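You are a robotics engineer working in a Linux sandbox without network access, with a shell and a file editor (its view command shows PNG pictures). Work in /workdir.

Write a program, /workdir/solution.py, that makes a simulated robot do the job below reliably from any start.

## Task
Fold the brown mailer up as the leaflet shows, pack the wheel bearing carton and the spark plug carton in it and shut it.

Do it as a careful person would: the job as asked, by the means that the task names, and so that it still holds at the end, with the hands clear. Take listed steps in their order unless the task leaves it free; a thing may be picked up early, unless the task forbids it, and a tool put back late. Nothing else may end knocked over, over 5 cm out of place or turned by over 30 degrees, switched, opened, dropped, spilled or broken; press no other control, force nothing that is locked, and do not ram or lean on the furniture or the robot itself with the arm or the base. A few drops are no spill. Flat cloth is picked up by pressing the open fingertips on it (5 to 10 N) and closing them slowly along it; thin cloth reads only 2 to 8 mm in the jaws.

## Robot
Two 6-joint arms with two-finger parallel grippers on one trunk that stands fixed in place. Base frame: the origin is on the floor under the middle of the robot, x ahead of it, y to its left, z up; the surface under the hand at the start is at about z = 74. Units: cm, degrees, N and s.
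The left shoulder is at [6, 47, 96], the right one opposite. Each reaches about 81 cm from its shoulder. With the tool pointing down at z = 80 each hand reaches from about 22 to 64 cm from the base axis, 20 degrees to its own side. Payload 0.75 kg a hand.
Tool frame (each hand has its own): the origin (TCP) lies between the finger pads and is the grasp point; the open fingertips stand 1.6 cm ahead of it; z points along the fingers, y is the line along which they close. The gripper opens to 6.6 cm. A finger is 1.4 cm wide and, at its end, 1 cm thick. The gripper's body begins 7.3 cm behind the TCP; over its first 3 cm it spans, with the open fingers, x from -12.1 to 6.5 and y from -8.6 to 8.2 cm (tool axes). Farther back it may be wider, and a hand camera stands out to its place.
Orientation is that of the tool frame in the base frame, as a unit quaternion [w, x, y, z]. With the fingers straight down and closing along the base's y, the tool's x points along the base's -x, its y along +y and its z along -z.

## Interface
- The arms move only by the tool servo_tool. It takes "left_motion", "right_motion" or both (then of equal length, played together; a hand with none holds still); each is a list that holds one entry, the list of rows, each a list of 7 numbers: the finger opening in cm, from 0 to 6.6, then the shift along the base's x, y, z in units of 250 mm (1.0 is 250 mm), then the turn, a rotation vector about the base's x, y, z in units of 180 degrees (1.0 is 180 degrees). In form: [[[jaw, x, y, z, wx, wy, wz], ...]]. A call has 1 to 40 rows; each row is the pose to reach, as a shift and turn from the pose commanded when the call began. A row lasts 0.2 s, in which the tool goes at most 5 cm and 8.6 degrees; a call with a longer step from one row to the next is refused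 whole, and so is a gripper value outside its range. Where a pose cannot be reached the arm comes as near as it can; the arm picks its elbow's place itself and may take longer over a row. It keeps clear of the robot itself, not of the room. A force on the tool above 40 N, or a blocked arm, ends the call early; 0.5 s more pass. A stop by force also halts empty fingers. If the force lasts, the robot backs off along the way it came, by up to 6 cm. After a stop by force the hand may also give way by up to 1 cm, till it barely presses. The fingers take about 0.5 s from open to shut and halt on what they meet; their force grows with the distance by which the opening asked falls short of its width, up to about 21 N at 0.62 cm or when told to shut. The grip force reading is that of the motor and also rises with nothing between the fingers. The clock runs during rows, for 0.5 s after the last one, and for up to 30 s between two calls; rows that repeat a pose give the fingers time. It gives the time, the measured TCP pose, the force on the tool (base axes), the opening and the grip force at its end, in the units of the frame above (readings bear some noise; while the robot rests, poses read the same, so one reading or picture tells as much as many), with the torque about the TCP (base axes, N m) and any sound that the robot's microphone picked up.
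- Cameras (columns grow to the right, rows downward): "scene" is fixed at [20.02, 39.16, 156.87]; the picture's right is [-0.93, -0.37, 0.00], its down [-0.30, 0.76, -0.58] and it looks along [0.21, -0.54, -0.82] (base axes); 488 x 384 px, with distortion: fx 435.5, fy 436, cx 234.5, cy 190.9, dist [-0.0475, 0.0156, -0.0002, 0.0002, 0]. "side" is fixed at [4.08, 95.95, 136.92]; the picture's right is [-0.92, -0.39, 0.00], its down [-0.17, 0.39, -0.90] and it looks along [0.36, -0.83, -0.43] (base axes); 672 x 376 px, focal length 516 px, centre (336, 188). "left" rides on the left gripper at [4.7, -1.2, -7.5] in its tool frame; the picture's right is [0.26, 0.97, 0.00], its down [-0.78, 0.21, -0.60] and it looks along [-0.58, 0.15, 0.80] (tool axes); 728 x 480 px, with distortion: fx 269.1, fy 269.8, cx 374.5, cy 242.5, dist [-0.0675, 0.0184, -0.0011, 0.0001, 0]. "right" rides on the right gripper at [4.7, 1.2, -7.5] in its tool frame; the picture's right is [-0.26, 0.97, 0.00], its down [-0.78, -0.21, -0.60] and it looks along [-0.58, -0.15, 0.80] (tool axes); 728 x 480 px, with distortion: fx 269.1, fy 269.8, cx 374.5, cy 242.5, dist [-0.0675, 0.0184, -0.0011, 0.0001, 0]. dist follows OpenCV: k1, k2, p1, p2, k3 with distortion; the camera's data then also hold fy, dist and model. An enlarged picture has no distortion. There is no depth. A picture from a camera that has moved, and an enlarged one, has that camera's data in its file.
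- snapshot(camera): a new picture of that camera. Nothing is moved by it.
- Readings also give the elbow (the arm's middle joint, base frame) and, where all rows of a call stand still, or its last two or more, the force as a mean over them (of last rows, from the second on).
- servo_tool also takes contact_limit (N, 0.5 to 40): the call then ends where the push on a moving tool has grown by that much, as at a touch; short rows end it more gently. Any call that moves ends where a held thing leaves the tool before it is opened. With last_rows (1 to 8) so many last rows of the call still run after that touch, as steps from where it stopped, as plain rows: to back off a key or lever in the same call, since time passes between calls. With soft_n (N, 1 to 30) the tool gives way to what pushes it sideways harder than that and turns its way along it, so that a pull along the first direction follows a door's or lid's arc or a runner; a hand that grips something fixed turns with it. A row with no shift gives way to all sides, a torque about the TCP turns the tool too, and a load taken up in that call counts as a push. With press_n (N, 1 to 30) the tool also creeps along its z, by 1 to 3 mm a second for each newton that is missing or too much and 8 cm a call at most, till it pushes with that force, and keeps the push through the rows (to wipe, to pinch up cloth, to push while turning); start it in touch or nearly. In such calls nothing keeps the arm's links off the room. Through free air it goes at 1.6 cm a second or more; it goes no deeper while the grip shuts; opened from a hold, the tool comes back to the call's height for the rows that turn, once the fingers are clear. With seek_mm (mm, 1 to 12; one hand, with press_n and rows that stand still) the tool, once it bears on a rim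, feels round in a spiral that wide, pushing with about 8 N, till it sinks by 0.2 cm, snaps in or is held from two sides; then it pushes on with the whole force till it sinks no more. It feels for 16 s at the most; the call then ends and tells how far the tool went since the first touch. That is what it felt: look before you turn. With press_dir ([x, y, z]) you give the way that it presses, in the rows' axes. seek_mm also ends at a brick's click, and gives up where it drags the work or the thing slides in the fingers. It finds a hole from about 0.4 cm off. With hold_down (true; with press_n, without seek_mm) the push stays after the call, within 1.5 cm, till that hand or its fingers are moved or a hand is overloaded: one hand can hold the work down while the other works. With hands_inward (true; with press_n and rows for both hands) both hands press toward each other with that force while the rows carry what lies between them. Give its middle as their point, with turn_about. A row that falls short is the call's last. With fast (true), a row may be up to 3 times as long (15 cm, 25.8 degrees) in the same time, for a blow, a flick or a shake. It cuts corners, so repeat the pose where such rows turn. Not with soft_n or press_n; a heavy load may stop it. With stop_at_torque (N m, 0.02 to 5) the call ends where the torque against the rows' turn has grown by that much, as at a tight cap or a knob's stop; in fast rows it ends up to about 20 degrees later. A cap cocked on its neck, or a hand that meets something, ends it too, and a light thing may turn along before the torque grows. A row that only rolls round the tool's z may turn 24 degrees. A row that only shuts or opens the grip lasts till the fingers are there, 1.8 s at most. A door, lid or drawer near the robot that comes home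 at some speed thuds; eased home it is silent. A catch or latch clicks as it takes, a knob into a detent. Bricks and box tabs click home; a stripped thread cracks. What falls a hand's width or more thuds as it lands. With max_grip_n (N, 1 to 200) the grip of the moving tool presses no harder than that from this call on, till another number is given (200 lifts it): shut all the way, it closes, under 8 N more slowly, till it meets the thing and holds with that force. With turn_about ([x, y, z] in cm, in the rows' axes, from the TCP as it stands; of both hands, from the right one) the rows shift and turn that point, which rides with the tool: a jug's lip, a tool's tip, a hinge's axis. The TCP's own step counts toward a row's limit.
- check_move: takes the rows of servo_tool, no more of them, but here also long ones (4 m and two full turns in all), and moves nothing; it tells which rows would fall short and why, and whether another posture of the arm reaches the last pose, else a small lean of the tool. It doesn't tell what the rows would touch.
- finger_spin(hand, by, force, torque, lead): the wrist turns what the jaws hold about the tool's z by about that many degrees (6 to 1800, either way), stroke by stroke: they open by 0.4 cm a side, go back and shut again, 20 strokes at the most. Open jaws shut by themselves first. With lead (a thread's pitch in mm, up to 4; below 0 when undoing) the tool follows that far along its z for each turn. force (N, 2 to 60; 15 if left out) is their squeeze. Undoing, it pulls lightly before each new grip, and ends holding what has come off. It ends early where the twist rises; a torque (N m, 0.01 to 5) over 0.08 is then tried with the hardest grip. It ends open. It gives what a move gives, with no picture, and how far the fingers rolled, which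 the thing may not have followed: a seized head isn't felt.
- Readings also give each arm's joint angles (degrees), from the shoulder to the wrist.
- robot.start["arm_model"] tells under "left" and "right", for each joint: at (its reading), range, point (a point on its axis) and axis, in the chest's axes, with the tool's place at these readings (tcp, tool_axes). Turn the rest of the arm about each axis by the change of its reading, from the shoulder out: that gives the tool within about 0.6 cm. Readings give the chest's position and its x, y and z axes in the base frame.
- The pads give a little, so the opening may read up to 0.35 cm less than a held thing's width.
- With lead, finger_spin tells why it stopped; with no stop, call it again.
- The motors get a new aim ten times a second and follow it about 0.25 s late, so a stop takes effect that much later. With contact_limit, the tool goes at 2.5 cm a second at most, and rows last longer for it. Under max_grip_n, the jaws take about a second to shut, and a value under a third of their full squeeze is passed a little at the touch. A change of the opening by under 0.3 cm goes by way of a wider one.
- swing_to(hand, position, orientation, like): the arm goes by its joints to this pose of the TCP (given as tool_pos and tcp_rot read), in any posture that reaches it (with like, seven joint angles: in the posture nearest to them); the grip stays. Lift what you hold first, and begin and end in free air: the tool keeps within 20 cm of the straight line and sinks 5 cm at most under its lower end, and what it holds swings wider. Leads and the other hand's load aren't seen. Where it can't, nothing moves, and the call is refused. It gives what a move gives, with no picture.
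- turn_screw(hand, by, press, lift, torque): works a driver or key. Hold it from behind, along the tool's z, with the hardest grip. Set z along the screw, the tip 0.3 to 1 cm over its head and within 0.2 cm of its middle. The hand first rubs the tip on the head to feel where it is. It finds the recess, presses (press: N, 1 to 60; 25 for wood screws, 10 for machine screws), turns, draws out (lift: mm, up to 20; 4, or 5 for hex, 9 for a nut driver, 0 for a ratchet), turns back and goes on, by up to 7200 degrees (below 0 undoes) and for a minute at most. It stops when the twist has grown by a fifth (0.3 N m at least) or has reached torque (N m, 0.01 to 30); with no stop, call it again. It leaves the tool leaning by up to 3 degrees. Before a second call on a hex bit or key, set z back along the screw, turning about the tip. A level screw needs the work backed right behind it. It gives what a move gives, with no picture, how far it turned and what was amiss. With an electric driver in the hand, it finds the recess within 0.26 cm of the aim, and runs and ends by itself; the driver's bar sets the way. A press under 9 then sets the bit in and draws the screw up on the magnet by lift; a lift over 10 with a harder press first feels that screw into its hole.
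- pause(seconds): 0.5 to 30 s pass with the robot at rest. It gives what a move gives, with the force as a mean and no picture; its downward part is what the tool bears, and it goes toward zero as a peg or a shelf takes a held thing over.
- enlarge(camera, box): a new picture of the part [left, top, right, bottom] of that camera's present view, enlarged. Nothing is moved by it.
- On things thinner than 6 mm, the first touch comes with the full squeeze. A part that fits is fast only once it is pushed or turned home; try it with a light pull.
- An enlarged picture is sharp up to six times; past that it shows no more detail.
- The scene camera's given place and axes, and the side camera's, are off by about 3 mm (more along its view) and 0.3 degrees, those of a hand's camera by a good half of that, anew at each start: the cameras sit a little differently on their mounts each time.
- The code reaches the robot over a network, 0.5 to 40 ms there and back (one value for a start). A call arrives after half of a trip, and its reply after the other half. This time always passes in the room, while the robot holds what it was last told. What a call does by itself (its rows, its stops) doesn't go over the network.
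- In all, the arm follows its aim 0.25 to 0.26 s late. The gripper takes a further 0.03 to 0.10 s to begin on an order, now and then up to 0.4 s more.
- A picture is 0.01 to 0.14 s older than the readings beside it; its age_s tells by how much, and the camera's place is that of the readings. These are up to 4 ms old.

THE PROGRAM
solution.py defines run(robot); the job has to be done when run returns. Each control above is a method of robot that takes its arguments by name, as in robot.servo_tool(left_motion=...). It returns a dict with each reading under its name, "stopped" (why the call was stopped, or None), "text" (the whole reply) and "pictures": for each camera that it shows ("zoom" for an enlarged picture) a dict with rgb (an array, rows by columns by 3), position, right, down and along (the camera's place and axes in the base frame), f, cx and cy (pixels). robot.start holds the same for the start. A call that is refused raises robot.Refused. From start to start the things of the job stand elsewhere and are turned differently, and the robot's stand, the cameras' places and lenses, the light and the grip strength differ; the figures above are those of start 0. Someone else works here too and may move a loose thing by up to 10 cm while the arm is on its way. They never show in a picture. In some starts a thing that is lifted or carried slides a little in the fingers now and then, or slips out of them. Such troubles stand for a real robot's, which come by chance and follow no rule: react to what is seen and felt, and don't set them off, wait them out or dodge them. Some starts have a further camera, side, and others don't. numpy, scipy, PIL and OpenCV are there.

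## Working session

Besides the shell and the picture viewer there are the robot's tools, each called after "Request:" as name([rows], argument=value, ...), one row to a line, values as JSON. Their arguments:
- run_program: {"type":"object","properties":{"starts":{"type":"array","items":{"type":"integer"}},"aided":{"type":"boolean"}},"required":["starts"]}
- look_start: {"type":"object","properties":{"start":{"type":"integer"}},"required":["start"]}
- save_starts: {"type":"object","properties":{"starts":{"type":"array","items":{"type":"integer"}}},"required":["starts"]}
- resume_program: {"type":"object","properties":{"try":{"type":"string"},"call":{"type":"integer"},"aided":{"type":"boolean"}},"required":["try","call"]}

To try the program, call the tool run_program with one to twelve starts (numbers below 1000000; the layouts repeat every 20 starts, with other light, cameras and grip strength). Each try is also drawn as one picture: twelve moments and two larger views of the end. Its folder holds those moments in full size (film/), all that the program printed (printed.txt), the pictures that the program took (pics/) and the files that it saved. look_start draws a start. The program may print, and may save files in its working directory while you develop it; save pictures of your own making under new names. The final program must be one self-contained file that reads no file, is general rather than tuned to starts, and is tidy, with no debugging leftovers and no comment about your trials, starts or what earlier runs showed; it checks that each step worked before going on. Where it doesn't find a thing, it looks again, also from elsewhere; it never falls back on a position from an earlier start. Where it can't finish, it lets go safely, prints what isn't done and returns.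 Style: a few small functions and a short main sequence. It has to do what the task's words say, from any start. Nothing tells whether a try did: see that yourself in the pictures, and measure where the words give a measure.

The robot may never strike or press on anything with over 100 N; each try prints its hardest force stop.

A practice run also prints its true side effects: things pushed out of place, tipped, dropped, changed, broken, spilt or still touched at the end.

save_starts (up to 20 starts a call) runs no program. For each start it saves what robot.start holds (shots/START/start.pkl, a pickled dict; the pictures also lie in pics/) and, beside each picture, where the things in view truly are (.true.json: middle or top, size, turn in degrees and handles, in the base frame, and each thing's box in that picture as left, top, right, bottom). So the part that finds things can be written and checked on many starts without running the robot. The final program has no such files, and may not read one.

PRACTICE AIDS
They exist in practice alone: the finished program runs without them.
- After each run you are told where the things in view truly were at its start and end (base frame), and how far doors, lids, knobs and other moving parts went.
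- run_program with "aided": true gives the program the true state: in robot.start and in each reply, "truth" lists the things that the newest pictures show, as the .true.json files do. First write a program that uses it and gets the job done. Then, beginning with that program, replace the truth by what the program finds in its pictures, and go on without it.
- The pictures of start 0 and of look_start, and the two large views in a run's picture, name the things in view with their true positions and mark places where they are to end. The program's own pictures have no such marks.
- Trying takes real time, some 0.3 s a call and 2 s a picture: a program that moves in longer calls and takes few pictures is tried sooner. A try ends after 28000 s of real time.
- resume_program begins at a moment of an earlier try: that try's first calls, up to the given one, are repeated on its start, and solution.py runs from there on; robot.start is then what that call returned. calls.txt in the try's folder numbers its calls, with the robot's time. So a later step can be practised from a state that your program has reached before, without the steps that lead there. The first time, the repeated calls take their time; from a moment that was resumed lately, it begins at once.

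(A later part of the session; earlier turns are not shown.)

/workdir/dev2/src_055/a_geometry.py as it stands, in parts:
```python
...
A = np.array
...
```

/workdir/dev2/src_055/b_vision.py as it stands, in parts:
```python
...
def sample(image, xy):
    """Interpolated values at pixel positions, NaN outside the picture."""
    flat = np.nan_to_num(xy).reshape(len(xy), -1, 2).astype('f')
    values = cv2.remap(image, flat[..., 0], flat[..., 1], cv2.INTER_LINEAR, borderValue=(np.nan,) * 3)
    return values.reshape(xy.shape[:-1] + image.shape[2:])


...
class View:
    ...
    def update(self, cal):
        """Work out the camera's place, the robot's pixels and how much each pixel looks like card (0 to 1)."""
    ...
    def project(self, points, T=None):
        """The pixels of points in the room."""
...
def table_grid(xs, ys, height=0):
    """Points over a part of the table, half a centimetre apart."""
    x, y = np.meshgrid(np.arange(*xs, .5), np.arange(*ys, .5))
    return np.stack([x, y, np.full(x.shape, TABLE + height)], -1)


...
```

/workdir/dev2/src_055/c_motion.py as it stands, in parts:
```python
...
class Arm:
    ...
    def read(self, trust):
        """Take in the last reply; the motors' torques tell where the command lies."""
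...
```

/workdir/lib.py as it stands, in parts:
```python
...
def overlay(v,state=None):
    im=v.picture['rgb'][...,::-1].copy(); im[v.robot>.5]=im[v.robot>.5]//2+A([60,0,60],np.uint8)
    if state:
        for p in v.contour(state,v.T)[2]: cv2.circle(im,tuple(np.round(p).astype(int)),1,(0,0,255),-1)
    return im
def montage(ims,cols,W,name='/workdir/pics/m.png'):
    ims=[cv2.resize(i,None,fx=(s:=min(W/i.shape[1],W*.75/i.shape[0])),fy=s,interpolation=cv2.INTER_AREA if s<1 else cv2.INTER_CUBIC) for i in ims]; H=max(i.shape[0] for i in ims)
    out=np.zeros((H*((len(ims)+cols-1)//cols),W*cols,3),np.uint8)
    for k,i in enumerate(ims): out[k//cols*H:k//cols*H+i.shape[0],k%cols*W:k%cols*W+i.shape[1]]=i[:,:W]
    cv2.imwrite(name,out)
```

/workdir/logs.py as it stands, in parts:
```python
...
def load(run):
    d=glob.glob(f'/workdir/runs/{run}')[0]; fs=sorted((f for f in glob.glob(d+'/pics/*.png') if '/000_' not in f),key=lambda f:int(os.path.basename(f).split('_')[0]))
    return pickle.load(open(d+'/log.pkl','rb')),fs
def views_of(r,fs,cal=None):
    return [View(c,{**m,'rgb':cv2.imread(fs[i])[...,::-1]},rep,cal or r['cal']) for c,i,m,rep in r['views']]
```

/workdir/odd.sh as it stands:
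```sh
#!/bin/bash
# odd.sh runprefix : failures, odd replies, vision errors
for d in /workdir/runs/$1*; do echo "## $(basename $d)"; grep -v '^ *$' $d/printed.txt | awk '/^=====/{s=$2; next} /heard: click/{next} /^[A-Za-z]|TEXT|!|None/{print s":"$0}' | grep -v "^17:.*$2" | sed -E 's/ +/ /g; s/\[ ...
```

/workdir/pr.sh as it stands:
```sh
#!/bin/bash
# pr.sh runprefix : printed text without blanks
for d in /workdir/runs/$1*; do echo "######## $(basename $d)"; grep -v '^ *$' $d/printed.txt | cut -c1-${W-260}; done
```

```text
truly, parts that move: brown mailer front wall turns from 90 (shut) to 0 (open) degrees: 0 at the start, 0 to 141.7 on the way, 82.7 at the end; brown mailer right inner wall turns from 90 (shut) to 0 (open) degrees: -0 at the start, -0.1 to 108.2 on the way, 91.7 at the end; brown mailer left front ear turns from 90 (shut) to 0 (open) degrees: -0 at the start, -4.2 to 152.9 on the way, 89.3 at the end; brown mailer right wall top turns from 90 (shut) to 0 (open) degrees: -0 at the start, -0 to 89.1 on the way, 87.6 at the end; brown mailer left outer wall turns from 90 (shut) to 0 (open) degrees: -0 at the start, -1.1 to 90.4 on the way, 89.5 at the end; brown mailer back wall turns from 90 (shut) to 0 (open) degrees: -0 at the start, -0.6 to 151.8 on the way, 91.3 at the end; brown mailer right front ear turns from 90 (shut) to 0 (open) degrees: -0 at the start, -4.8 to 148.3 on the way, 89.3 at the end; brown mailer right outer wall turns from 90 (shut) to 0 (open) degrees: -0 at the start, -0.8 to 90.2 on the way, 89.5 at the end
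.pressed t1137 [l0.4/8N/j6.6] tuck=88 lid=91 
  look a95 t1169 []  
The mailer is packed and shut.

start 79: the program ran to its end; ended at 180 s after 160 calls; force stops 0; side effects: none; picture: runs/058_start79/film.png
truly, at the start (base frame, cm): brown mailer middle [31.6, 7.1, 74.1], turned -100.0 degrees; wheel bearing carton middle [42.5, -21.5, 74.8], turned -89.0 degrees; brown mailer inside top [32.0, 7.0, 74.2], turned -100.0 degrees; spark plug carton middle [28.3, -24.4, 75.0], turned 108.0 degrees; brown mailer back wall middle [39.1, 5.7, 74.1], turned to -0.0 degrees (shut 90.0, open 0.0); brown mailer left outer wall middle [33.6, 18.4, 74.1], turned to -0.0 degrees (shut 90.0, open 0.0); brown mailer left back ear middle [40.7, 15.9, 74.1], turned to 0.0 degrees (shut 90.0, open 0.0); brown mailer front wall middle [24.2, 8.4, 74.1], turned to 0.0 degrees (shut 90.0, open 0.0); brown mailer left front ear middle [26.2, 18.5, 74.1], turned to -0.0 degrees (shut 90.0, open 0.0); brown mailer left wall top middle [34.2, 21.6, 74.1], turned to -0.0 degrees (shut 90.0, open 0.0); brown mailer lid middle [46.4, 4.4, 74.1], turned to -0.0 degrees (shut 90.0, open 0.0); brown mailer left inner wall middle [34.7, 24.6, 74.1], turned to -0.0 degrees (shut 90.0, open 0.0); brown mailer right outer wall middle [29.6, -4.3, 74.1], turned to -0.0 degrees (shut 90.0, open 0.0); brown mailer right back ear middle [37.1, -4.4, 74.1], turned to 0.0 degrees (shut 90.0, open 0.0); brown mailer left lid wing middle [48.1, 14.2, 74.1], turned to 0.0 degrees (shut 90.0, open 0.0); brown mailer right front ear middle [22.6, -1.8, 74.1], turned to -0.0 degrees (shut 90.0, open 0.0)
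truly, at the end (base frame, cm): brown mailer middle [31.6, 7.1, 74.1], turned -100.0 degrees; wheel bearing carton middle [54.3, -26.9, 74.8], turned -91.0 degrees; brown mailer inside top [32.0, 7.0, 74.2], turned -100.0 degrees; spark plug carton middle [28.3, -24.4, 75.0], turned 108.0 degrees; brown mailer left wall top middle [34.2, 21.6, 74.1], turned to -0.0 degrees (shut 90.0, open 0.0); brown mailer left inner wall middle [34.7, 24.6, 74.1], turned to -0.0 degrees (shut 90.0, open 0.0); brown mailer left outer wall middle [33.6, 18.4, 74.1], turned to -0.0 degrees (shut 90.0, open 0.0); brown mailer left back ear middle [40.7, 15.9, 74.1], turned to 0.0 degrees (shut 90.0, open 0.0); brown mailer left front ear middle [26.2, 18.5, 74.1], turned to -0.0 degrees (shut 90.0, open 0.0); brown mailer right inner wall middle [28.5, -10.5, 74.1], turned to -0.0 degrees (shut 90.0, open 0.0); brown mailer right wall top middle [29.1, -7.4, 74.1], turned to -0.0 degrees (shut 90.0, open 0.0); brown mailer left lid wing middle [48.1, 14.2, 74.1], turned to 0.0 degrees (shut 90.0, open 0.0); brown mailer back wall middle [39.1, 5.7, 74.1], turned to -0.0 degrees (shut 90.0, open 0.0); brown mailer front wall middle [24.2, 8.4, 74.1], turned to 0.0 degrees (shut 90.0, open 0.0); brown mailer right back ear middle [37.1, -4.4, 74.1], turned to 0.0 degrees (shut 90.0, open 0.0); brown mailer right outer wall middle [29.6, -4.3, 74.1], turned to -0.0 degrees (shut 90.0, open 0.0)
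truly, parts that move: brown mailer back wall turns from 90 (shut) to 0 (open) degrees: -0 at the start, -0 to -0 on the way, -0 at the end; brown mailer left outer wall turns from 90 (shut) to 0 (open) degrees: -0 at the start, -0 to -0 on the way, -0 at the end; brown mailer left back ear turns from 90 (shut) to 0 (open) degrees: 0 at the start, 0 to 0 on the way, 0 at the end; brown mailer front wall turns from 90 (shut) to 0 (open) degrees: 0 at the start, 0 to 0 on the way, 0 at the end; brown mailer left front ear turns from 90 (shut) to 0 (open) degrees: -0 at the start, -0 to -0 on the way, -0 at the end; brown mailer left wall top turns from 90 (shut) to 0 (open) degrees: -0 at the start, -0 to -0 on the way, -0 at the end; brown mailer lid turns from 90 (shut) to 0 (open) degrees: -0 at the start, -0 to -0 on the way, -0 at the end; brown mailer left inner wall turns from 90 (shut) to 0 (open) degrees: -0 at the start, -0 to -0 on the way, -0 at the end
, pack wheel bearing carton, pack spark plug carton, fold tuck -1, fold wing -1, fold wing 1, shut
```

```bash
cd /workdir; N=14 ./odd.sh 058; W=200 ./pr.sh 058_start79 | head -70
```

```text
## 058_start60
1: carton spark None [56.6, -22.1, 75.0]
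1:set aside wheel bearing carton: the carton is not in the fingers
1: carton spark None [56.6, -22.1, 75.0]
1: carton spark None [56.6, -22.1, 75.0]
2: carton spark None [56.6, -22.1, 75.0]
2: carton spark None [46.1, -27.3, 75.0]
2: carton spark None [46.1, -27.3, 75.0]
4:raise front: the right wing crease stands at 0 degrees
5: look a88 t590  front=71 back=90 lid=3 Lbe=0 x=34.4 !Rbe=-14 !Lbe=-14
10: look a84 t828  Lout=44 !Rbe=84
11: look a92 t855  Linn=4 Rbe=91 x=38.0 !Rbe=84
11: look a81 t895  Linn=90 Lwin=7 Rbe=91 x=38.2 !Rbe=84
12: look a88 t912  !Rbe=84
12: look a92 t933  x=37.7 y=0.8 !Rbe=84
## 058_start61
7: look a93 t510  Rfe=90 Rbe=90 x=37.7 !Rbe=83
8: look a92 t522  !Rbe=83
8: look a85 t535  !Rbe=83
8: look a80 t546  y=-4.0 !Rbe=83
8: look a84 t581  Ltop=-15 Linn=8 Lfe=90 Rfe=90 Rbe=90 !Rbe=83
9: look a86 t617  Ltop=-15 Linn=8 Lbe=90 Rfe=90 Rbe=90 !Rbe=83
10: look a79 t654  Lout=51 !Rbe=83
11: look a84 t680  Lout=50 Ltop=-14 Linn=10 Lwin=1 Rfe=90 Rbe=90 x=38.1 !Rbe=82
11: look a83 t731  Ltop=90 Rfe=90 Rbe=91 y=-4.4 !Rbe=82
11:roll side -1: the tab has not clicked home
11: look a91 t748  !Rbe=82
11: look a87 t763  !Rbe=82
11: look a84 t775  x=37.5 y=-3.8 !Rbe=82
11: look a89 t803  Ltop=90 Linn=90 Lwin=4 Rfe=90 Rbe=92 y=-3.7 !Rbe=82
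## 058_start62
1: carton wheel None [54.0, -26.9, 74.8]
1: carton wheel None [54.0, -26.9, 74.8]
2: carton wheel None [54.0, -26.9, 74.8]
2: carton wheel None [54.0, -26.9, 74.8]
5: look a85 t397  front=72 back=90 lid=4 Lbe=1 !Rbe=-14 !Lbe=-14
11: TEXT t681 ['stopped in row 3 (left hand): the held thing left the tool; the commanded pose is now the measured one']
13: TEXT t818 ['stopped in row 3 (right hand): the held thing left the tool; the commanded pose is now the measured one']
14: look a88 t850  y=0.9 !Rwin=63
14: carton wheel None [54.0, -26.9, 74.8]
14: carton wheel None [54.0, -26.9, 74.8]
14: carton spark None [46.1, -26.7, 75.0]
15: carton wheel None [37.1, -3.4, 75.0]
18: look a95 t1055  tuck=133 Lwin=103 y=-3.9 !Lwin=93 !tuck=47
18: look a91 t1069  !Lwin=93 !tuck=47
## 058_start66
1: carton spark None [53.8, -23.6, 75.1]
1: carton spark None [53.8, -23.6, 75.1]
2: carton spark None [53.8, -23.6, 75.1]
2: carton spark None [53.8, -23.6, 75.1]
4: look a87 t192  Rwin=17 !Rwin=0
4: look a87 t208  x=36.3 !Rwin=1
4: TEXT t278 ["right hand out of reach, approached as far as the arm can: row 6 (row 6: the arm would meet the robot's body; short by 0.7 cm and 0.0 d
14: look a93 t854  x=38.0 !Rwin=62
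14: TEXT t870 ['stopped in row 3 (right hand): the held thing left the tool; the commanded pose is now the measured one']
14:pack wheel bearing carton: stopped in row 3 (right hand): the held thing left the tool; the commanded pose is now the measured one
14: TEXT t900 ['stopped in row 16 (right hand): the held thing left the tool; the commanded pose is now the measured one']
14:pack wheel bearing carton: stopped in row 16 (right hand): the held thing left the tool; the commanded pose is now the measured one
14: look a95 t909  Lbe=79 Rfe=82 !Rfe=89 !Lbe=89
14: look a90 t929  !Rfe=89
## 058_start70
7: look a94 t533  Lout=5 Ltop=-11 Rbe=90 x=38.1 !Rbe=82
8: look a93 t545  x=37.8 !Rbe=82
8: look a91 t554  !Rbe=82
8: look a87 t566  y=-4.0 !Rbe=82
8: look a88 t601  Ltop=-10 Lfe=89 Rbe=90 x=38.0 !Rbe=82
9: look a90 t637  Ltop=-9 Linn=4 Lbe=90 Rbe=90 x=38.1 !Lbe=82 !Rbe=82
10: look a92 t674  Lout=45 Linn=14 !Lbe=82 !Rbe=82
11: look a92 t699  Ltop=-9 Linn=13 Rbe=90 x=38.2 !Rbe=82
11: look a92 t730  Rbe=90 x=38.3 !Rbe=82
12: look a95 t744  x=37.9 !Rbe=82
12: look a93 t760  y=1.1 !Rbe=82
13: TEXT t835 ['stopped in row 3 (right hand): the held thing left the tool; the commanded pose is now the measured one']
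15: carton wheel None [37.9, -3.1, 75.0]
19:The mailer is packed and shut.
## 058_start71
13: TEXT t836 ['stopped in row 3 (right hand): the held thing left the tool; the commanded pose is now the measured one']
19:The mailer is packed and shut.
## 058_start73
4: TEXT t239 ["right hand out of reach, approached as far as the arm can: row 5 (row 5: the arm would meet the robot's body; short by 0.5 cm and 0.0 d
5: look a93 t394  front=77 back=90 Lbe=1 Rbe=-13 x=34.8 !Lbe=-12
6: look a92 t407  !Lbe=-12
6: look a89 t418  front=86 x=37.9 y=0.8 yaw=-90 !Lbe=-12
9: look a89 t590  back=84 Lbe=90 Rbe=90 y=-4.1 !Lfe=75
10: look a89 t629  Lout=11 Ltop=18 Linn=30 x=38.2 yaw=-90 !Lfe=79
10:raise side -1: the left outer crease stands at 11 degrees
10: look a93 t645  !Rbe=84 !Linn=0 !Ltop=53 !Lfe=79
10: look a90 t655  !Rbe=84 !Lfe=79
10: look a89 t665  x=37.5 !Rbe=84 !Lfe=79
10: look a90 t703  Lout=7 y=-3.6 !Rbe=84 !Lfe=79
10:raise side -1: the left outer crease stands at 7 degrees
10: look a94 t718  Ltop=33 Linn=22 !Rbe=84 !Linn=-0 !Ltop=55 !Lfe=79
10: look a92 t729  !Rbe=84 !Lfe=79
## 058_start74
4: look a83 t173  Rwin=15 y=0.2 !Rwin=1
4: TEXT t246 ["right hand out of reach, approached as far as the arm can: row 5 (row 5: the arm would meet the robot's body; short by 0.7 cm and 0.0 d
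4: TEXT t246 ["right hand out of reach, approached as far as the arm can: row 2 (row 2: the arm would meet the robot's body; short by 1.1 cm and 0.0 d
15: carton wheel None [37.2, -4.0, 75.0]
19:The mailer is packed and shut.
## 058_start75
6: look a94 t419  !Lout=0
6: look a90 t426  front=86 back=86 x=37.9 y=0.6 !Lout=1
6: look a90 t462  Lout=9 Ltop=-15 Rfe=90 y=0.5 !Lout=1
7: look a92 t496  Lout=8 Ltop=-15 Rbe=87 x=38.3 y=0.5 !Lout=1
8: look a92 t509  !Lout=0
9: look a89 t602  Lout=6 Ltop=-13 Lbe=90 x=38.3 y=-4.0 !Lbe=80
10: look a83 t640  back=82 Lout=54 x=37.9 yaw=-91 !Lbe=80 !Lout=44
11: TEXT t685 ['stopped in row 3 (left hand): the held thing left the tool; the commanded pose is now the measured one']
19:The mailer is packed and shut.
## 058_start77
1: carton wheel None [54.7, -26.9, 74.8]
1: carton wheel None [54.7, -26.9, 74.8]
2: carton wheel None [54.7, -26.9, 74.8]
2: carton wheel None [54.7, -26.9, 74.8]
6: look a87 t511  lid=2 !Lout=0
7: look a91 t591  back=81 Lout=6 Rbe=90 !Rbe=82
8: look a90 t606  x=37.6 !Rbe=82
8: look a90 t620  !Rbe=82
8: look a89 t631  y=-4.1 !Rbe=82
8: look a87 t666  Ltop=-11 Lfe=90 Rbe=91 !Rbe=82
9: look a87 t701  Ltop=-10 Lbe=90 Rbe=91 !Rbe=82
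10: look a69 t738  Lout=50 !Rbe=82
11: look a76 t765  Lout=49 Ltop=-10 Rbe=91 !Rbe=82
11: look a91 t799  Lout=108 Ltop=103 Linn=86 Rbe=91 !Rbe=82
## 058_start78
6: look a93 t406  !Lout=0
6: look a94 t415  front=86 x=37.7 y=0.5 !Lout=0
6: look a94 t447  Lout=8 Ltop=-14 Rfe=90 !Lout=0
7: look a93 t479  Lout=8 Rbe=90 x=38.1 !Rbe=82 !Lout=0
8: look a91 t492  !Rbe=82 !Lout=0
8: look a88 t505  !Rbe=82
8: look a87 t516  x=37.7 y=-3.8 !Rbe=82
8: look a86 t551  Lout=6 Ltop=-14 Lfe=90 Rbe=89 x=38.0 !Rbe=82
9: look a88 t587  Lout=6 Ltop=-14 Lbe=90 Rbe=89 x=38.1 !Rbe=82 !Lbe=82
10: look a89 t624  Lout=45 Ltop=5 !Rbe=82 !Lbe=82
11: look a90 t651  Rbe=89 x=38.2 !Rbe=82
11: look a90 t684  Rbe=89 x=38.2 !Rbe=82
12: look a96 t700  x=37.8 !Rbe=82
12: look a94 t717  y=0.6 yaw=-89 !Rbe=82
## 058_start79
1: carton wheel None [54.3, -26.9, 74.8]
1: carton wheel None [54.3, -26.9, 74.8]
1: carton wheel None [54.3, -26.9, 74.8]
1: carton wheel None [54.3, -26.9, 74.8]
1: carton spark None [28.3, -24.4, 75.0]
1:set aside wheel bearing carton: the wheel bearing carton was not found
1: carton wheel None [54.3, -26.9, 74.8]
1: carton wheel None [54.3, -26.9, 74.8]
1: carton wheel None [54.3, -26.9, 74.8]
1: carton wheel None [54.3, -26.9, 74.8]
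1: carton spark None [28.3, -24.4, 75.0]
1:set aside wheel bearing carton: the wheel bearing carton was not found
1: carton wheel None [54.3, -26.9, 74.8]
1: carton wheel None [54.3, -26.9, 74.8]
######## 058_start79
===== 0 survey[] call 0 t0
  survey error [ 0.39 -0.21  0.26]
  # survey 0.8530934 0.98 32.02 6.85 -99.81 {'left': array([-0.96,  0.01, -0.05,  2.58, -0.9 ,  0.21]), 'right': array([ 0.9 ,  0.59, -0.53, -2.27, -1.26, -3.42]), 'scene mount': array([-0.14, -0.19, 
===== 1 set_aside['wheel bearing carton'] call 34 t55
  carton wheel [ 43.05 -21.57] err [0.16 0.14] 0 z 74.8 
  carton spark [ 28.77 -24.55] err [0.08 0.06] 0 z 75.0 
  carton wheel [ 43.05 -21.62] err [0.16 0.09] 1 z 74.8 
  # gripped wheel bearing carton 4.22
  carton wheel None [54.3, -26.9, 74.8]
  carton spark [ 28.82 -24.55] err [0.13 0.06] -1 z 75.0 
  carton wheel None [54.3, -26.9, 74.8]
  carton spark [ 28.73 -24.62] err [ 0.05 -0.01] 1 z 75.0 
  carton wheel None [54.3, -26.9, 74.8]
  carton spark [ 28.73 -24.62] err [ 0.05 -0.01] 1 z 75.0 
  carton wheel None [54.3, -26.9, 74.8]
  carton spark None [28.3, -24.4, 75.0]
set aside wheel bearing carton: the wheel bearing carton was not found
  look a96 t105 [] x=32.1 y=6.9 yaw=-100 
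===== 1 set_aside['wheel bearing carton'] call 76 t105
  carton wheel None [54.3, -26.9, 74.8]
  carton spark [ 28.78 -24.55] err [0.1  0.06] 0 z 75.0 
  carton wheel None [54.3, -26.9, 74.8]
  carton spark [ 28.73 -24.62] err [ 0.05 -0.01] 0 z 75.0 
  carton wheel None [54.3, -26.9, 74.8]
  carton spark [ 28.93 -24.6 ] err [0.25 0.01] 0 z 75.0 
  carton wheel None [54.3, -26.9, 74.8]
  carton spark None [28.3, -24.4, 75.0]
set aside wheel bearing carton: the wheel bearing carton was not found
  look a96 t123 []  
===== 1 set_aside['wheel bearing carton'] call 97 t123
  carton wheel None [54.3, -26.9, 74.8]
  carton spark [ 28.72 -24.55] err [0.03 0.06] 1 z 75.0 
  carton wheel None [54.3, -26.9, 74.8]
  carton spark [ 28.72 -24.6 ] err [0.03 0.01] 1 z 75.0 
  carton wheel None [54.3, -26.9, 74.8]
  carton spark [ 28.93 -24.55] err [0.25 0.06] 1 z 75.0 
  carton wheel None [54.3, -26.9, 74.8]
  carton spark None [28.3, -24.4, 75.0]
set aside wheel bearing carton: the wheel bearing carton was not found
  look a97 t142 []  
===== 1 set_aside['wheel bearing carton'] call 118 t142
  carton wheel None [54.3, -26.9, 74.8]
  carton spark [ 28.77 -24.55] err [0.08 0.06] 0 z 75.0 
  carton wheel None [54.3, -26.9, 74.8]
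  carton spark [ 28.78 -24.67] err [ 0.1  -0.06] 1 z 75.0 
  carton wheel None [54.3, -26.9, 74.8]
  carton spark [ 28.93 -24.55] err [0.25 0.06] 0 z 75.0 
  carton wheel None [54.3, -26.9, 74.8]
  carton spark None [28.3, -24.4, 75.0]
set aside wheel bearing carton: the wheel bearing carton was not found
  look a96 t161 []  
===== 1 set_aside['wheel bearing carton'] call 139 t161
  carton wheel None [54.3, -26.9, 74.8]
  carton spark [ 28.77 -24.55] err [0.08 0.06] 0 z 75.0 
  carton wheel None [54.3, -26.9, 74.8]
  carton spark [ 28.73 -24.62] err [ 0.05 -0.01] 1 z 75.0 
  carton wheel None [54.3, -26.9, 74.8]
  carton spark [ 28.95 -24.62] err [ 0.26 -0.01] 0 z 75.0 
  carton wheel None [54.3, -26.9, 74.8]
  carton spark None [28.3, -24.4, 75.0]
set aside wheel bearing carton: the wheel bearing carton was not found
  look a97 t180 []  
Not done: set aside wheel bearing carton, set aside spark plug carton, align 0.8, raise front, raise back, fold ear 1 -1, fold ear 1 1, fold ear -1 -1, fold ear -1 1, raise side -1, roll side -1, rais
```

```bash
cd /workdir && W=200 ./pr.sh 058_start73 | sed -n '/===== 8/,$p' | head -90; cat logs.py lib.py
```

```text
===== 8 fold_ear[-1, -1] call 255 t488
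  look a94 t500 [] x=38.0 
  look a92 t510 [r0.5/6N/j3.0]  
  look a89 t520 [r0.8/16N/j0.2] y=-3.9 
  .ear t533 [l0.3/13N/j0.0 r0.8/12N/j0.2] Rbe=84 Rfe=85 Lwin=-1 Lfe=146 
  look a89 t555 [r0.8/12N/j0.2] Lfe=90 Rbe=90 
===== 9 fold_ear[-1, 1] call 285 t555
  .ear t568 [l1.3/14N/j0.0 r0.8/13N/j0.2] Rbe=84 back=91 Lbe=136 x=38.7 y=-4.5 yaw=-93 
  look a89 t590 [r0.8/12N/j0.2] back=84 Lbe=90 Rbe=90 y=-4.1 !Lfe=75
===== 10 raise_side[-1] call 297 t590
  look a89 t629 [r0.9/14N/j0.1] Lout=11 Ltop=18 Linn=30 x=38.2 yaw=-90 !Lfe=79
raise side -1: the left outer crease stands at 11 degrees
  look a93 t645 []  !Rbe=84 !Linn=0 !Ltop=53 !Lfe=79
===== 10 raise_side[-1] call 320 t645
  look a90 t655 [r0.1/5N/j3.0]  !Rbe=84 !Lfe=79
  look a89 t665 [r0.5/15N/j0.2] x=37.5 !Rbe=84 !Lfe=79
  look a90 t703 [r0.6/11N/j0.2] Lout=7 y=-3.6 !Rbe=84 !Lfe=79
raise side -1: the left outer crease stands at 7 degrees
  look a94 t718 [] Ltop=33 Linn=22 !Rbe=84 !Linn=-0 !Ltop=55 !Lfe=79
===== 10 raise_side[-1] call 357 t718
  look a92 t729 [r0.3/4N/j3.1]  !Rbe=84 !Lfe=79
  look a90 t740 [r0.7/12N/j0.1] x=37.9 y=-4.0 !Rbe=84 !Lfe=79
  look a88 t778 [r0.8/12N/j0.2] back=79 Lout=2 !Rbe=84 !Lfe=79
raise side -1: the left outer crease stands at 2 degrees
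  look a93 t795 [] Ltop=37 !Rbe=84 !Lfe=79
===== 10 raise_side[-1] call 394 t795
  look a91 t806 [r0.2/5N/j3.0]  !Rbe=84 !Lfe=79
  look a91 t818 [r0.7/17N/j0.1] x=37.4 !Rbe=84 !Lfe=79
  TEXT t830 ['stopped in row 7 (left hand): the force on the tool passed its limit at 44 N (the readings are from after the stop); the commanded pose is now the measured one']
raise side -1: stopped in row 7 (left hand): the force on the tool passed its limit at 44 N (the readings are from after the stop); the commanded pose is now the measured one
  TEXT t835 ['stopped in row 3 (left hand): the force on the tool passed its limit at 40 N (the readings are from after the stop); the commanded pose is now the measured one']
  look a92 t856 [] front=81 Ltop=7 Linn=15 Rout=8 x=39.3 y=-1.7 yaw=-95 !Rbe=84 !Lfe=79
===== 10 raise_side[-1] call 430 t856
  look a89 t867 [r0.2/5N/j3.0]  !Rbe=84 !Lfe=79 !Lbe=84
  look a89 t877 [r0.7/17N/j0.2] front=87 x=37.7 y=-4.0 yaw=-91 !Rbe=84 !Lfe=79 !Lbe=84
  look a89 t915 [r0.8/10N/j0.2] Ltop=14 Linn=22 x=38.0 !Rbe=84 !Lfe=79 !Lbe=84
raise side -1: the left outer crease stands at 3 degrees
  look a91 t932 []  !Rbe=84 !Lfe=79
Not done: raise side -1, roll side -1, raise side 1, roll side 1, pack wheel bearing carton, pack spark plug carton, fold tuck -1, fold wing -1, fold wing 1, shut
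exec(open('/workdir/lib.py').read())
def load(run):
    d=glob.glob(f'/workdir/runs/{run}')[0]; fs=sorted((f for f in glob.glob(d+'/pics/*.png') if '/000_' not in f),key=lambda f:int(os.path.basename(f).split('_')[0]))
    return pickle.load(open(d+'/log.pkl','rb')),fs
def views_of(r,fs,cal=None):
    return [View(c,{**m,'rgb':cv2.imread(fs[i])[...,::-1]},rep,cal or r['cal']) for c,i,m,rep in r['views']]
import pickle,json,glob,sys,time,os
for f in sorted(glob.glob('/workdir/src/[ab]_*.py')): exec(open(f).read())
np.set_printoptions(precision=2,suppress=True,linewidth=200)
def shot(n):
    st=pickle.load(open(f'/workdir/shots/{n}/start.pkl','rb')); tr={}
    for f in glob.glob(f'/workdir/shots/{n}/pics/*.true.json'): tr.update({k['name']:k for k in json.load(open(f))['things']})
    return st,tr
def overlay(v,state=None):
    im=v.picture['rgb'][...,::-1].copy(); im[v.robot>.5]=im[v.robot>.5]//2+A([60,0,60],np.uint8)
    if state:
        for p in v.contour(state,v.T)[2]: cv2.circle(im,tuple(np.round(p).astype(int)),1,(0,0,255),-1)
    return im
def montage(ims,cols,W,name='/workdir/pics/m.png'):
    ims=[cv2.resize(i,None,fx=(s:=min(W/i.shape[1],W*.75/i.shape[0])),fy=s,interpolation=cv2.INTER_AREA if s<1 else cv2.INTER_CUBIC) for i in ims]; H=max(i.shape[0] for i in ims)
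    out=np.zeros((H*((len(ims)+cols-1)//cols),W*cols,3),np.uint8)
    for k,i in enumerate(ims): out[k//cols*H:k//cols*H+i.shape[0],k%cols*W:k%cols*W+i.shape[1]]=i[:,:W]
    cv2.imwrite(name,out)
```

```bash
cd /workdir && cat > /tmp/a.py <<'E'
exec(open('/workdir/logs.py').read())
log,fs=load('058_start79')
rs=[r for r in log if r['kind']=='cartons']
ims=[]
for r in (rs[0],rs[3],rs[5],rs[7]):
    vs=views_of(r,fs)
    for v in vs:
        ims.append(overlay(v))
        t=r['cartons']['wheel bearing carton']['centre']; px=v.project(A(t)+[0,0,.8]); 
        g=table_grid((t[0]-2,t[0]+2),(t[1]-2,t[1]+2),1.6); c=sample(v.rgb,v.project(g)); b=(c[...,2]-c[...,0])/(c.sum(-1)+25)
        m=np.median(v.rgb.reshape(-1,3),0)
        print(v.camera,px,np.nanpercentile(b,[10,50,75,90]),np.nanmedian(c.reshape(-1,3),0),m,(m[2]-m[0])/(m.sum()+25),np.nanmean(sample(v.robot,v.project(g))))
montage(ims,2,640)
E
python3 /tmp/a.py
```

```text
scene [236.04 196.13] [-0.05 -0.02 -0.02 -0.02] [243.84 234.15 227.05] [111.96 106.84  96.13] -0.046552405 1.0
right [389.54 179.99] [-0.    0.05  0.11  0.12] [176.16 194.3  241.97] [104.41 105.93  96.9 ] -0.02260072 0.0
scene [147.91 152.45] [-0.04  0.06  0.31  0.38] [116.26 111.61 158.87] [111.49 106.46  95.94] -0.04587437 1.0
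right [278.62 161.54] [-0.    0.01  0.01  0.01] [248.13 252.25 254.46] [105.03 105.15  97.37] -0.023048354 0.0
scene [ 77.98 109.72] [-0.04  0.05  0.3   0.37] [113.87 112.28 156.39] [108.59 100.34  94.17] -0.043951012 1.0
right [177.16 135.72] [0.01 0.02 0.05 0.06] [238.38 241.91 246.93] [99.09 97.98 93.62] -0.017304424 0.0
scene [230.16 131.08] [-0.04  0.05  0.3   0.37] [115.45 110.81 156.4 ] [117.09 114.87 101.72] -0.04285535 1.0
right [325.67  82.04] [-0.01  0.02  0.04  0.06] [224.74 231.61 251.08] [116.45 122.4  110.6 ] -0.015631184 0.0
```

View /workdir/pics/m.png

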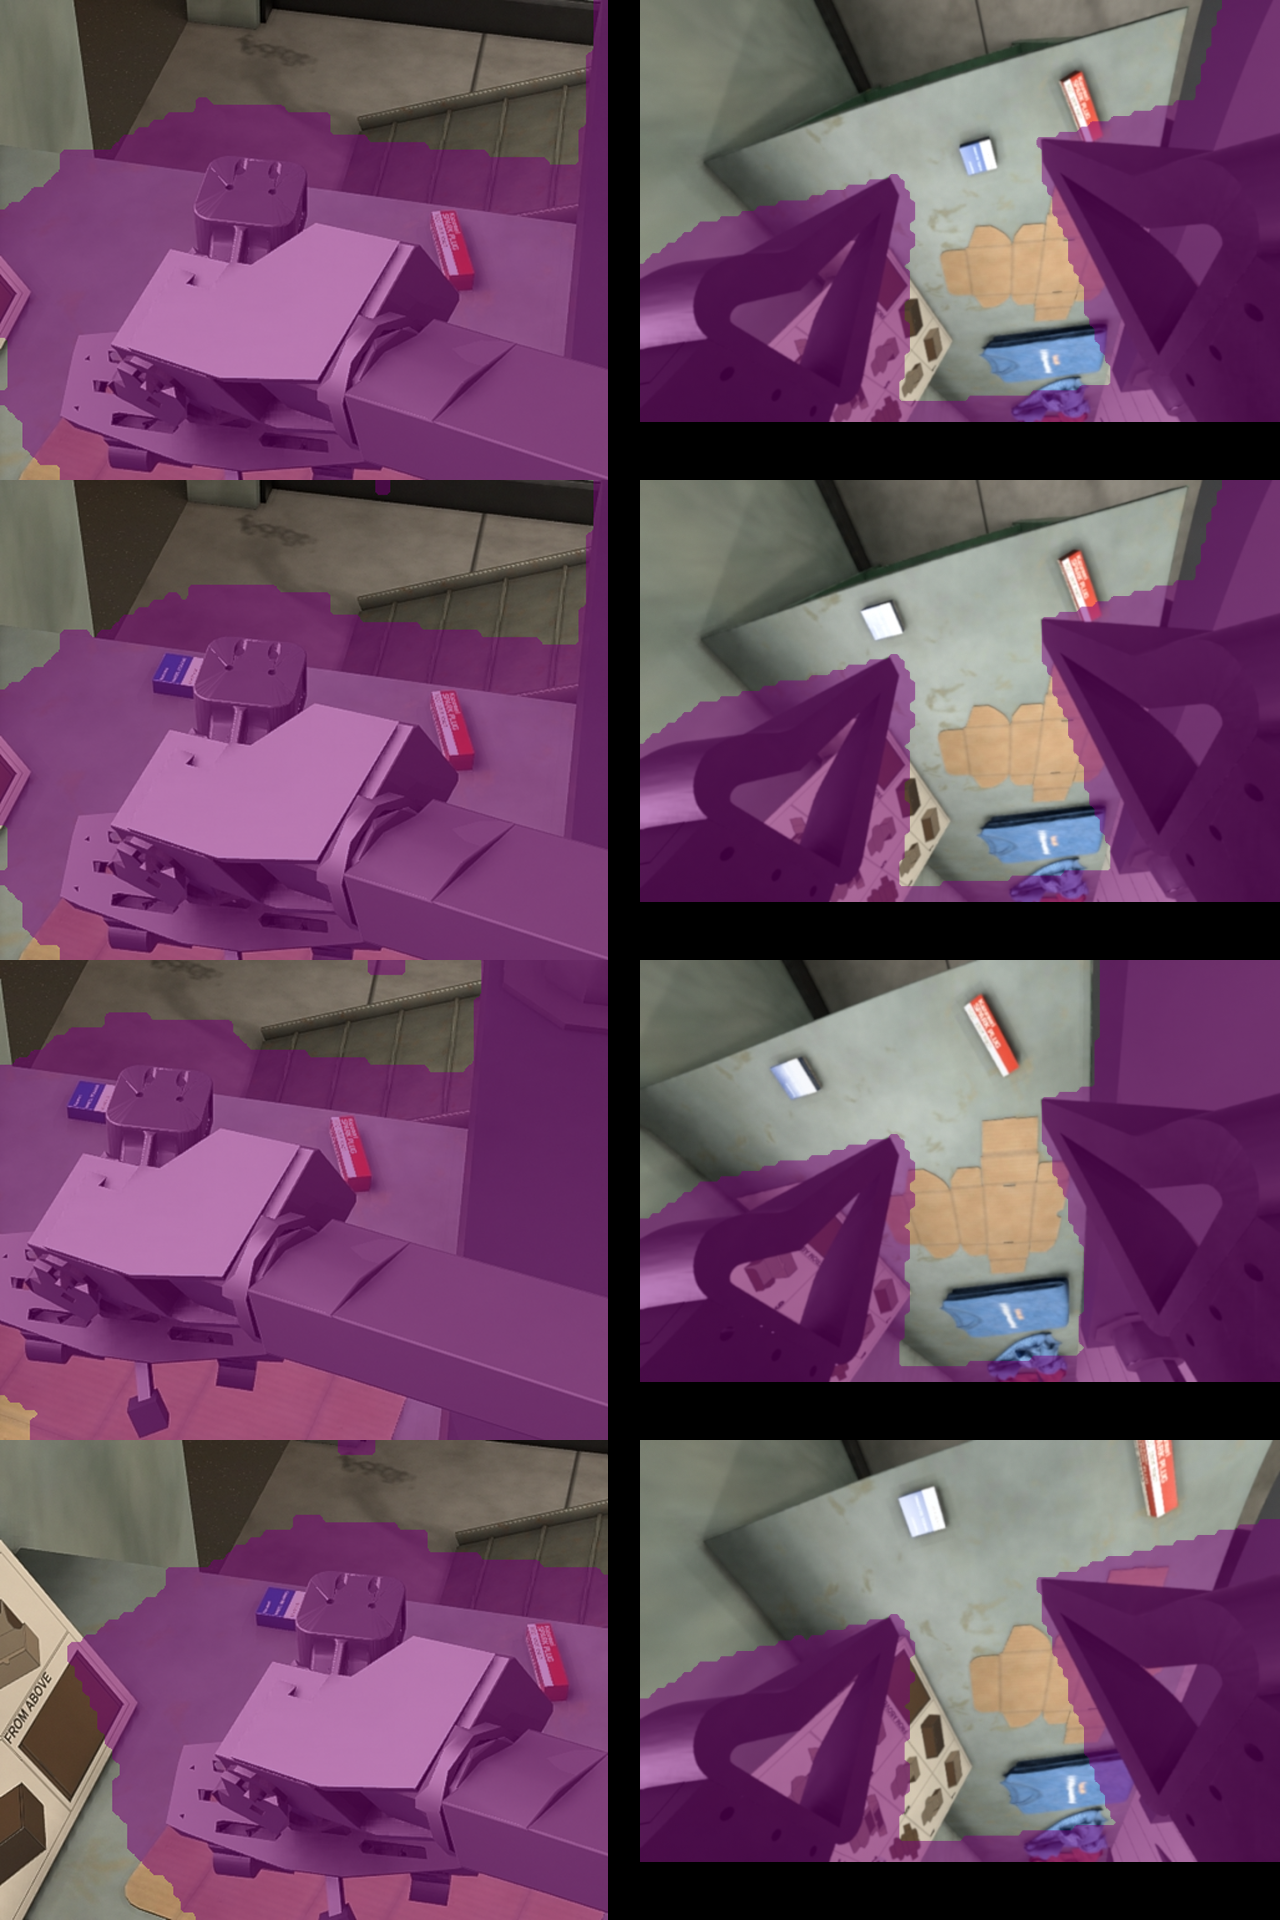

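```bash
cd /workdir && ls runs | tail -60 | tr '\n' ' '; cat > /tmp/a.py <<'E'
exec(open('/workdir/logs.py').read())
for d in sorted(glob.glob('/workdir/runs/05[2-8]*')):
    try: log=pickle.load(open(d+'/log.pkl','rb'))
    except: continue
    out=[]
    for s,side in ((-1,'left'),(1,'right')):
        rs=[i for i,r in enumerate(log) if r['step']==f'raise_side[{s}]' and r['kind']=='look']
        if not rs: continue
        last={}
        after=[i for i in rs if f'{side} outer' in log[i]['changed'] and len(log[i]['changed'])==1]
        if not after: continue
        for r in log[:after[0]]:
            if 'true' in r: last.update({k:r['true'][k] for k in r['fresh']})
        t=log[after[0]]['true']
        out.append('%s fe%3.0f be%3.0f f%3.0f b%3.0f -> o%3.0f t%3.0f fe%3.0f be%3.0f'%(side[0],last.get(side+' front ear',-1),last.get(side+' back ear',-1),last.get('front',-1),last.get('back',-1),t[side+' outer'],t[side+' top'],t[side+' front ear'],t[side+' back ear']))
    print(os.path.basename(d)[:3]+os.path.basename(d)[9:],' | '.join(out))
E
python3 /tmp/a.py
```

```text
049_start22 049_start23 049_start24 049_start25 049_start26 049_start27 049_start28 049_start30 049_start31 049_start32 050_start21 050_start23 050_start24 050_start25 050_start27 050_start29 050_start32 050_start33 050_start34 050_start35 050_start36 050_start37 051_start25 052_start20 052_start21 052_start22 052_start25 052_start26 052_start28 052_start30 052_start31 052_start34 052_start37 052_start38 052_start39 053_start31 054_start41 054_start43 054_start44 054_start45 054_start47 054_start48 054_start49 054_start51 054_start52 054_start53 054_start55 054_start56 058_start60 058_start61 058_start62 058_start66 058_start70 058_start71 058_start73 058_start74 058_start75 058_start77 058_start78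 058_start79 05220 l fe 91 be 90 f 86 b 82 -> o 44 t  1 fe 91 be 90 | r fe 92 be 87 f 87 b 82 -> o 46 t -0 fe 92 be 87
05221 l fe 92 be 89 f 86 b 84 -> o 45 t -0 fe 92 be 89 | r fe 92 be 55 f 87 b 83 -> o 44 t -1 fe 92 be 55
05222 l fe 91 be 91 f 87 b 82 -> o 45 t -0 fe 91 be 91 | r fe 92 be 85 f 87 b 91 -> o 47 t  1 fe 92 be 86
05225 l fe 92 be 91 f 86 b 83 -> o 46 t  1 fe 92 be 91 | r fe 74 be 55 f 87 b 91 -> o 36 t -0 fe 74 be 55
05226 l fe 91 be 91 f 86 b 84 -> o 49 t -1 fe 91 be 91
05228 l fe 92 be 90 f 86 b 83 -> o 45 t  2 fe 92 be 90
05230 l fe 77 be 89 f 86 b 84 -> o 43 t -1 fe 78 be 89 | r fe 92 be 88 f 86 b 91 -> o 47 t  0 fe 92 be 88
05231 l fe 92 be 88 f 86 b 83 -> o 44 t  9 fe 92 be 88 | r fe 92 be 88 f 87 b 90 -> o 48 t  1 fe 92 be 89
05234 l fe 92 be 88 f 86 b 84 -> o 45 t  0 fe 92 be 88 | r fe 92 be 86 f 87 b 85 -> o 48 t  1 fe 92 be 86
05237 l fe 92 be 90 f 86 b 83 -> o 45 t -2 fe 92 be 90 | r fe 92 be 83 f 87 b 83 -> o 44 t  0 fe 92 be 83
05238 l fe 92 be 88 f 86 b 84 -> o 47 t  1 fe 92 be 88 | r fe 78 be 86 f 87 b 82 -> o 45 t -0 fe 83 be 86
05239 l fe 91 be 89 f 85 b 84 -> o 48 t -0 fe 91 be 89
05441 l fe 84 be 83 f 87 b 82 -> o 45 t -1 fe 84 be 83 | r fe 91 be 84 f 87 b 85 -> o 47 t  1 fe 91 be 85
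05443 l fe 88 be 82 f 86 b 78 -> o 45 t  2 fe 88 be 82 | r fe 90 be 84 f 86 b 84 -> o 48 t -0 fe 90 be 84
05444 l fe 90 be 85 f 86 b 78 -> o 46 t  2 fe 90 be 85 | r fe 93 be 80 f 87 b 81 -> o 45 t -0 fe 93 be 81
05445 l fe 86 be 89 f 86 b 78 -> o 46 t  0 fe 87 be 89 | r fe 89 be 85 f 87 b 86 -> o 45 t  2 fe 89 be 85
05447 l fe 87 be 82 f 86 b 80 -> o 45 t  0 fe 87 be 82 | r fe 91 be 77 f 87 b 83 -> o 44 t -1 fe 91 be 79
05448 l fe 87 be 86 f 87 b 86 -> o 47 t  8 fe 87 be 86 | r fe 91 be 88 f 87 b 91 -> o 47 t -1 fe 91 be 89
05449 l fe 87 be 86 f 86 b 80 -> o 45 t  2 fe 87 be 86 | r fe 93 be 85 f 87 b 90 -> o 44 t  5 fe 93 be 86
05451 l fe 86 be 85 f 87 b 79 -> o 45 t -1 fe 87 be 85 | r fe 91 be 86 f 87 b 83 -> o 45 t  0 fe 91 be 86
05452 l fe 82 be 86 f 86 b 80 -> o 44 t  4 fe 84 be 86 | r fe 88 be 87 f 87 b 87 -> o 46 t  7 fe 88 be 87
05453 l fe 85 be 80 f 87 b 87 -> o 46 t  0 fe 87 be 80 | r fe 88 be 85 f 87 b 89 -> o 48 t -0 fe 88 be 86
05455 l fe 84 be 82 f 87 b 80 -> o 44 t  0 fe 84 be 82 | r fe 89 be 86 f 87 b 87 -> o 49 t  1 fe 89 be 86
05456 l fe 86 be 83 f 87 b 80 -> o 46 t-13 fe 86 be 83 | r fe 90 be 86 f 87 b 90 -> o 49 t  1 fe 90 be 87
05860 l fe 87 be 86 f 86 b 80 -> o 45 t  3 fe 87 be 86 | r fe 87 be 84 f 87 b 81 -> o 45 t -0 fe 87 be 84
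05861 l fe 88 be 84 f 86 b 83 -> o 46 t-14 fe 88 be 84 | r fe 85 be 82 f 87 b 91 -> o 48 t -0 fe 86 be 86
05862 l fe 86 be 88 f 87 b 80 -> o 44 t -0 fe 87 be 88 | r fe 88 be 87 f 87 b 85 -> o 48 t -1 fe 88 be 88
05866 l fe 86 be 81 f 87 b 81 -> o 45 t -7 fe 86 be 81 | r fe 90 be 87 f 87 b 88 -> o 45 t  4 fe 90 be 87
05870 l fe 85 be 82 f 86 b 80 -> o 45 t -8 fe 85 be 82 | r fe 88 be 82 f 86 b 88 -> o 47 t  0 fe 88 be 84
05871 l fe 87 be 84 f 87 b 80 -> o 45 t  1 fe 87 be 84 | r fe 91 be 84 f 87 b 84 -> o 46 t -0 fe 91 be 84
05873 l fe 75 be 84 f 87 b 84 -> o 11 t 18 fe 79 be 84
05874 l fe 85 be 85 f 86 b 77 -> o 44 t  0 fe 85 be 85 | r fe 89 be 85 f 87 b 89 -> o 48 t -1 fe 89 be 85
05875 l fe 89 be 80 f 87 b 90 -> o 44 t-12 fe 89 be 80 | r fe 90 be 83 f 87 b 87 -> o 49 t  0 fe 90 be 83
05877 l fe 87 be 84 f 86 b 78 -> o 44 t-10 fe 87 be 84 | r fe 88 be 82 f 87 b 88 -> o 47 t -2 fe 88 be 84
05878 l fe 92 be 82 f 86 b 79 -> o 46 t  5 fe 91 be 82 | r fe 88 be 82 f 87 b 89 -> o 47 t -1 fe 88 be 84
05879 
```

```bash
cd /workdir && cat > /tmp/b.py <<'E'
exec(open('/workdir/logs.py').read())
log,fs=load('058_start73')
ims=[]
for r in log:
    if 530<r['t']<632:
        print(r['kind'],r['t'],[v[0] for v in r['views']],{k:round(r['true'][k]) for k in r['fresh'] if 'left' in k or k in('front','back')})
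        for v in views_of(r,fs): ims.append(v.picture['rgb'][...,::-1].copy())
montage(ims,3,560)
E
python3 /tmp/b.py
```

```text
peek 533.1 ['scene'] {'front': 87, 'left outer': 0, 'left top': 0, 'back': 79, 'left front ear': 146, 'left inner': 0, 'left back ear': -12, 'left wing': -1}
look 555.2 ['scene', 'left'] {'front': 87, 'left outer': 0, 'back': 79, 'left front ear': 88}
peek 568.0 ['scene'] {'front': 88, 'left top': 0, 'left outer': 0, 'back': 91, 'left front ear': 90, 'left back ear': 136, 'left wing': -1}
look 590.2 ['scene', 'left'] {'front': 87, 'back': 84, 'left front ear': 75, 'left back ear': 84}
look 628.6 ['scene', 'left'] {'front': 87, 'back': 84, 'left front ear': 79, 'left back ear': 84}
```

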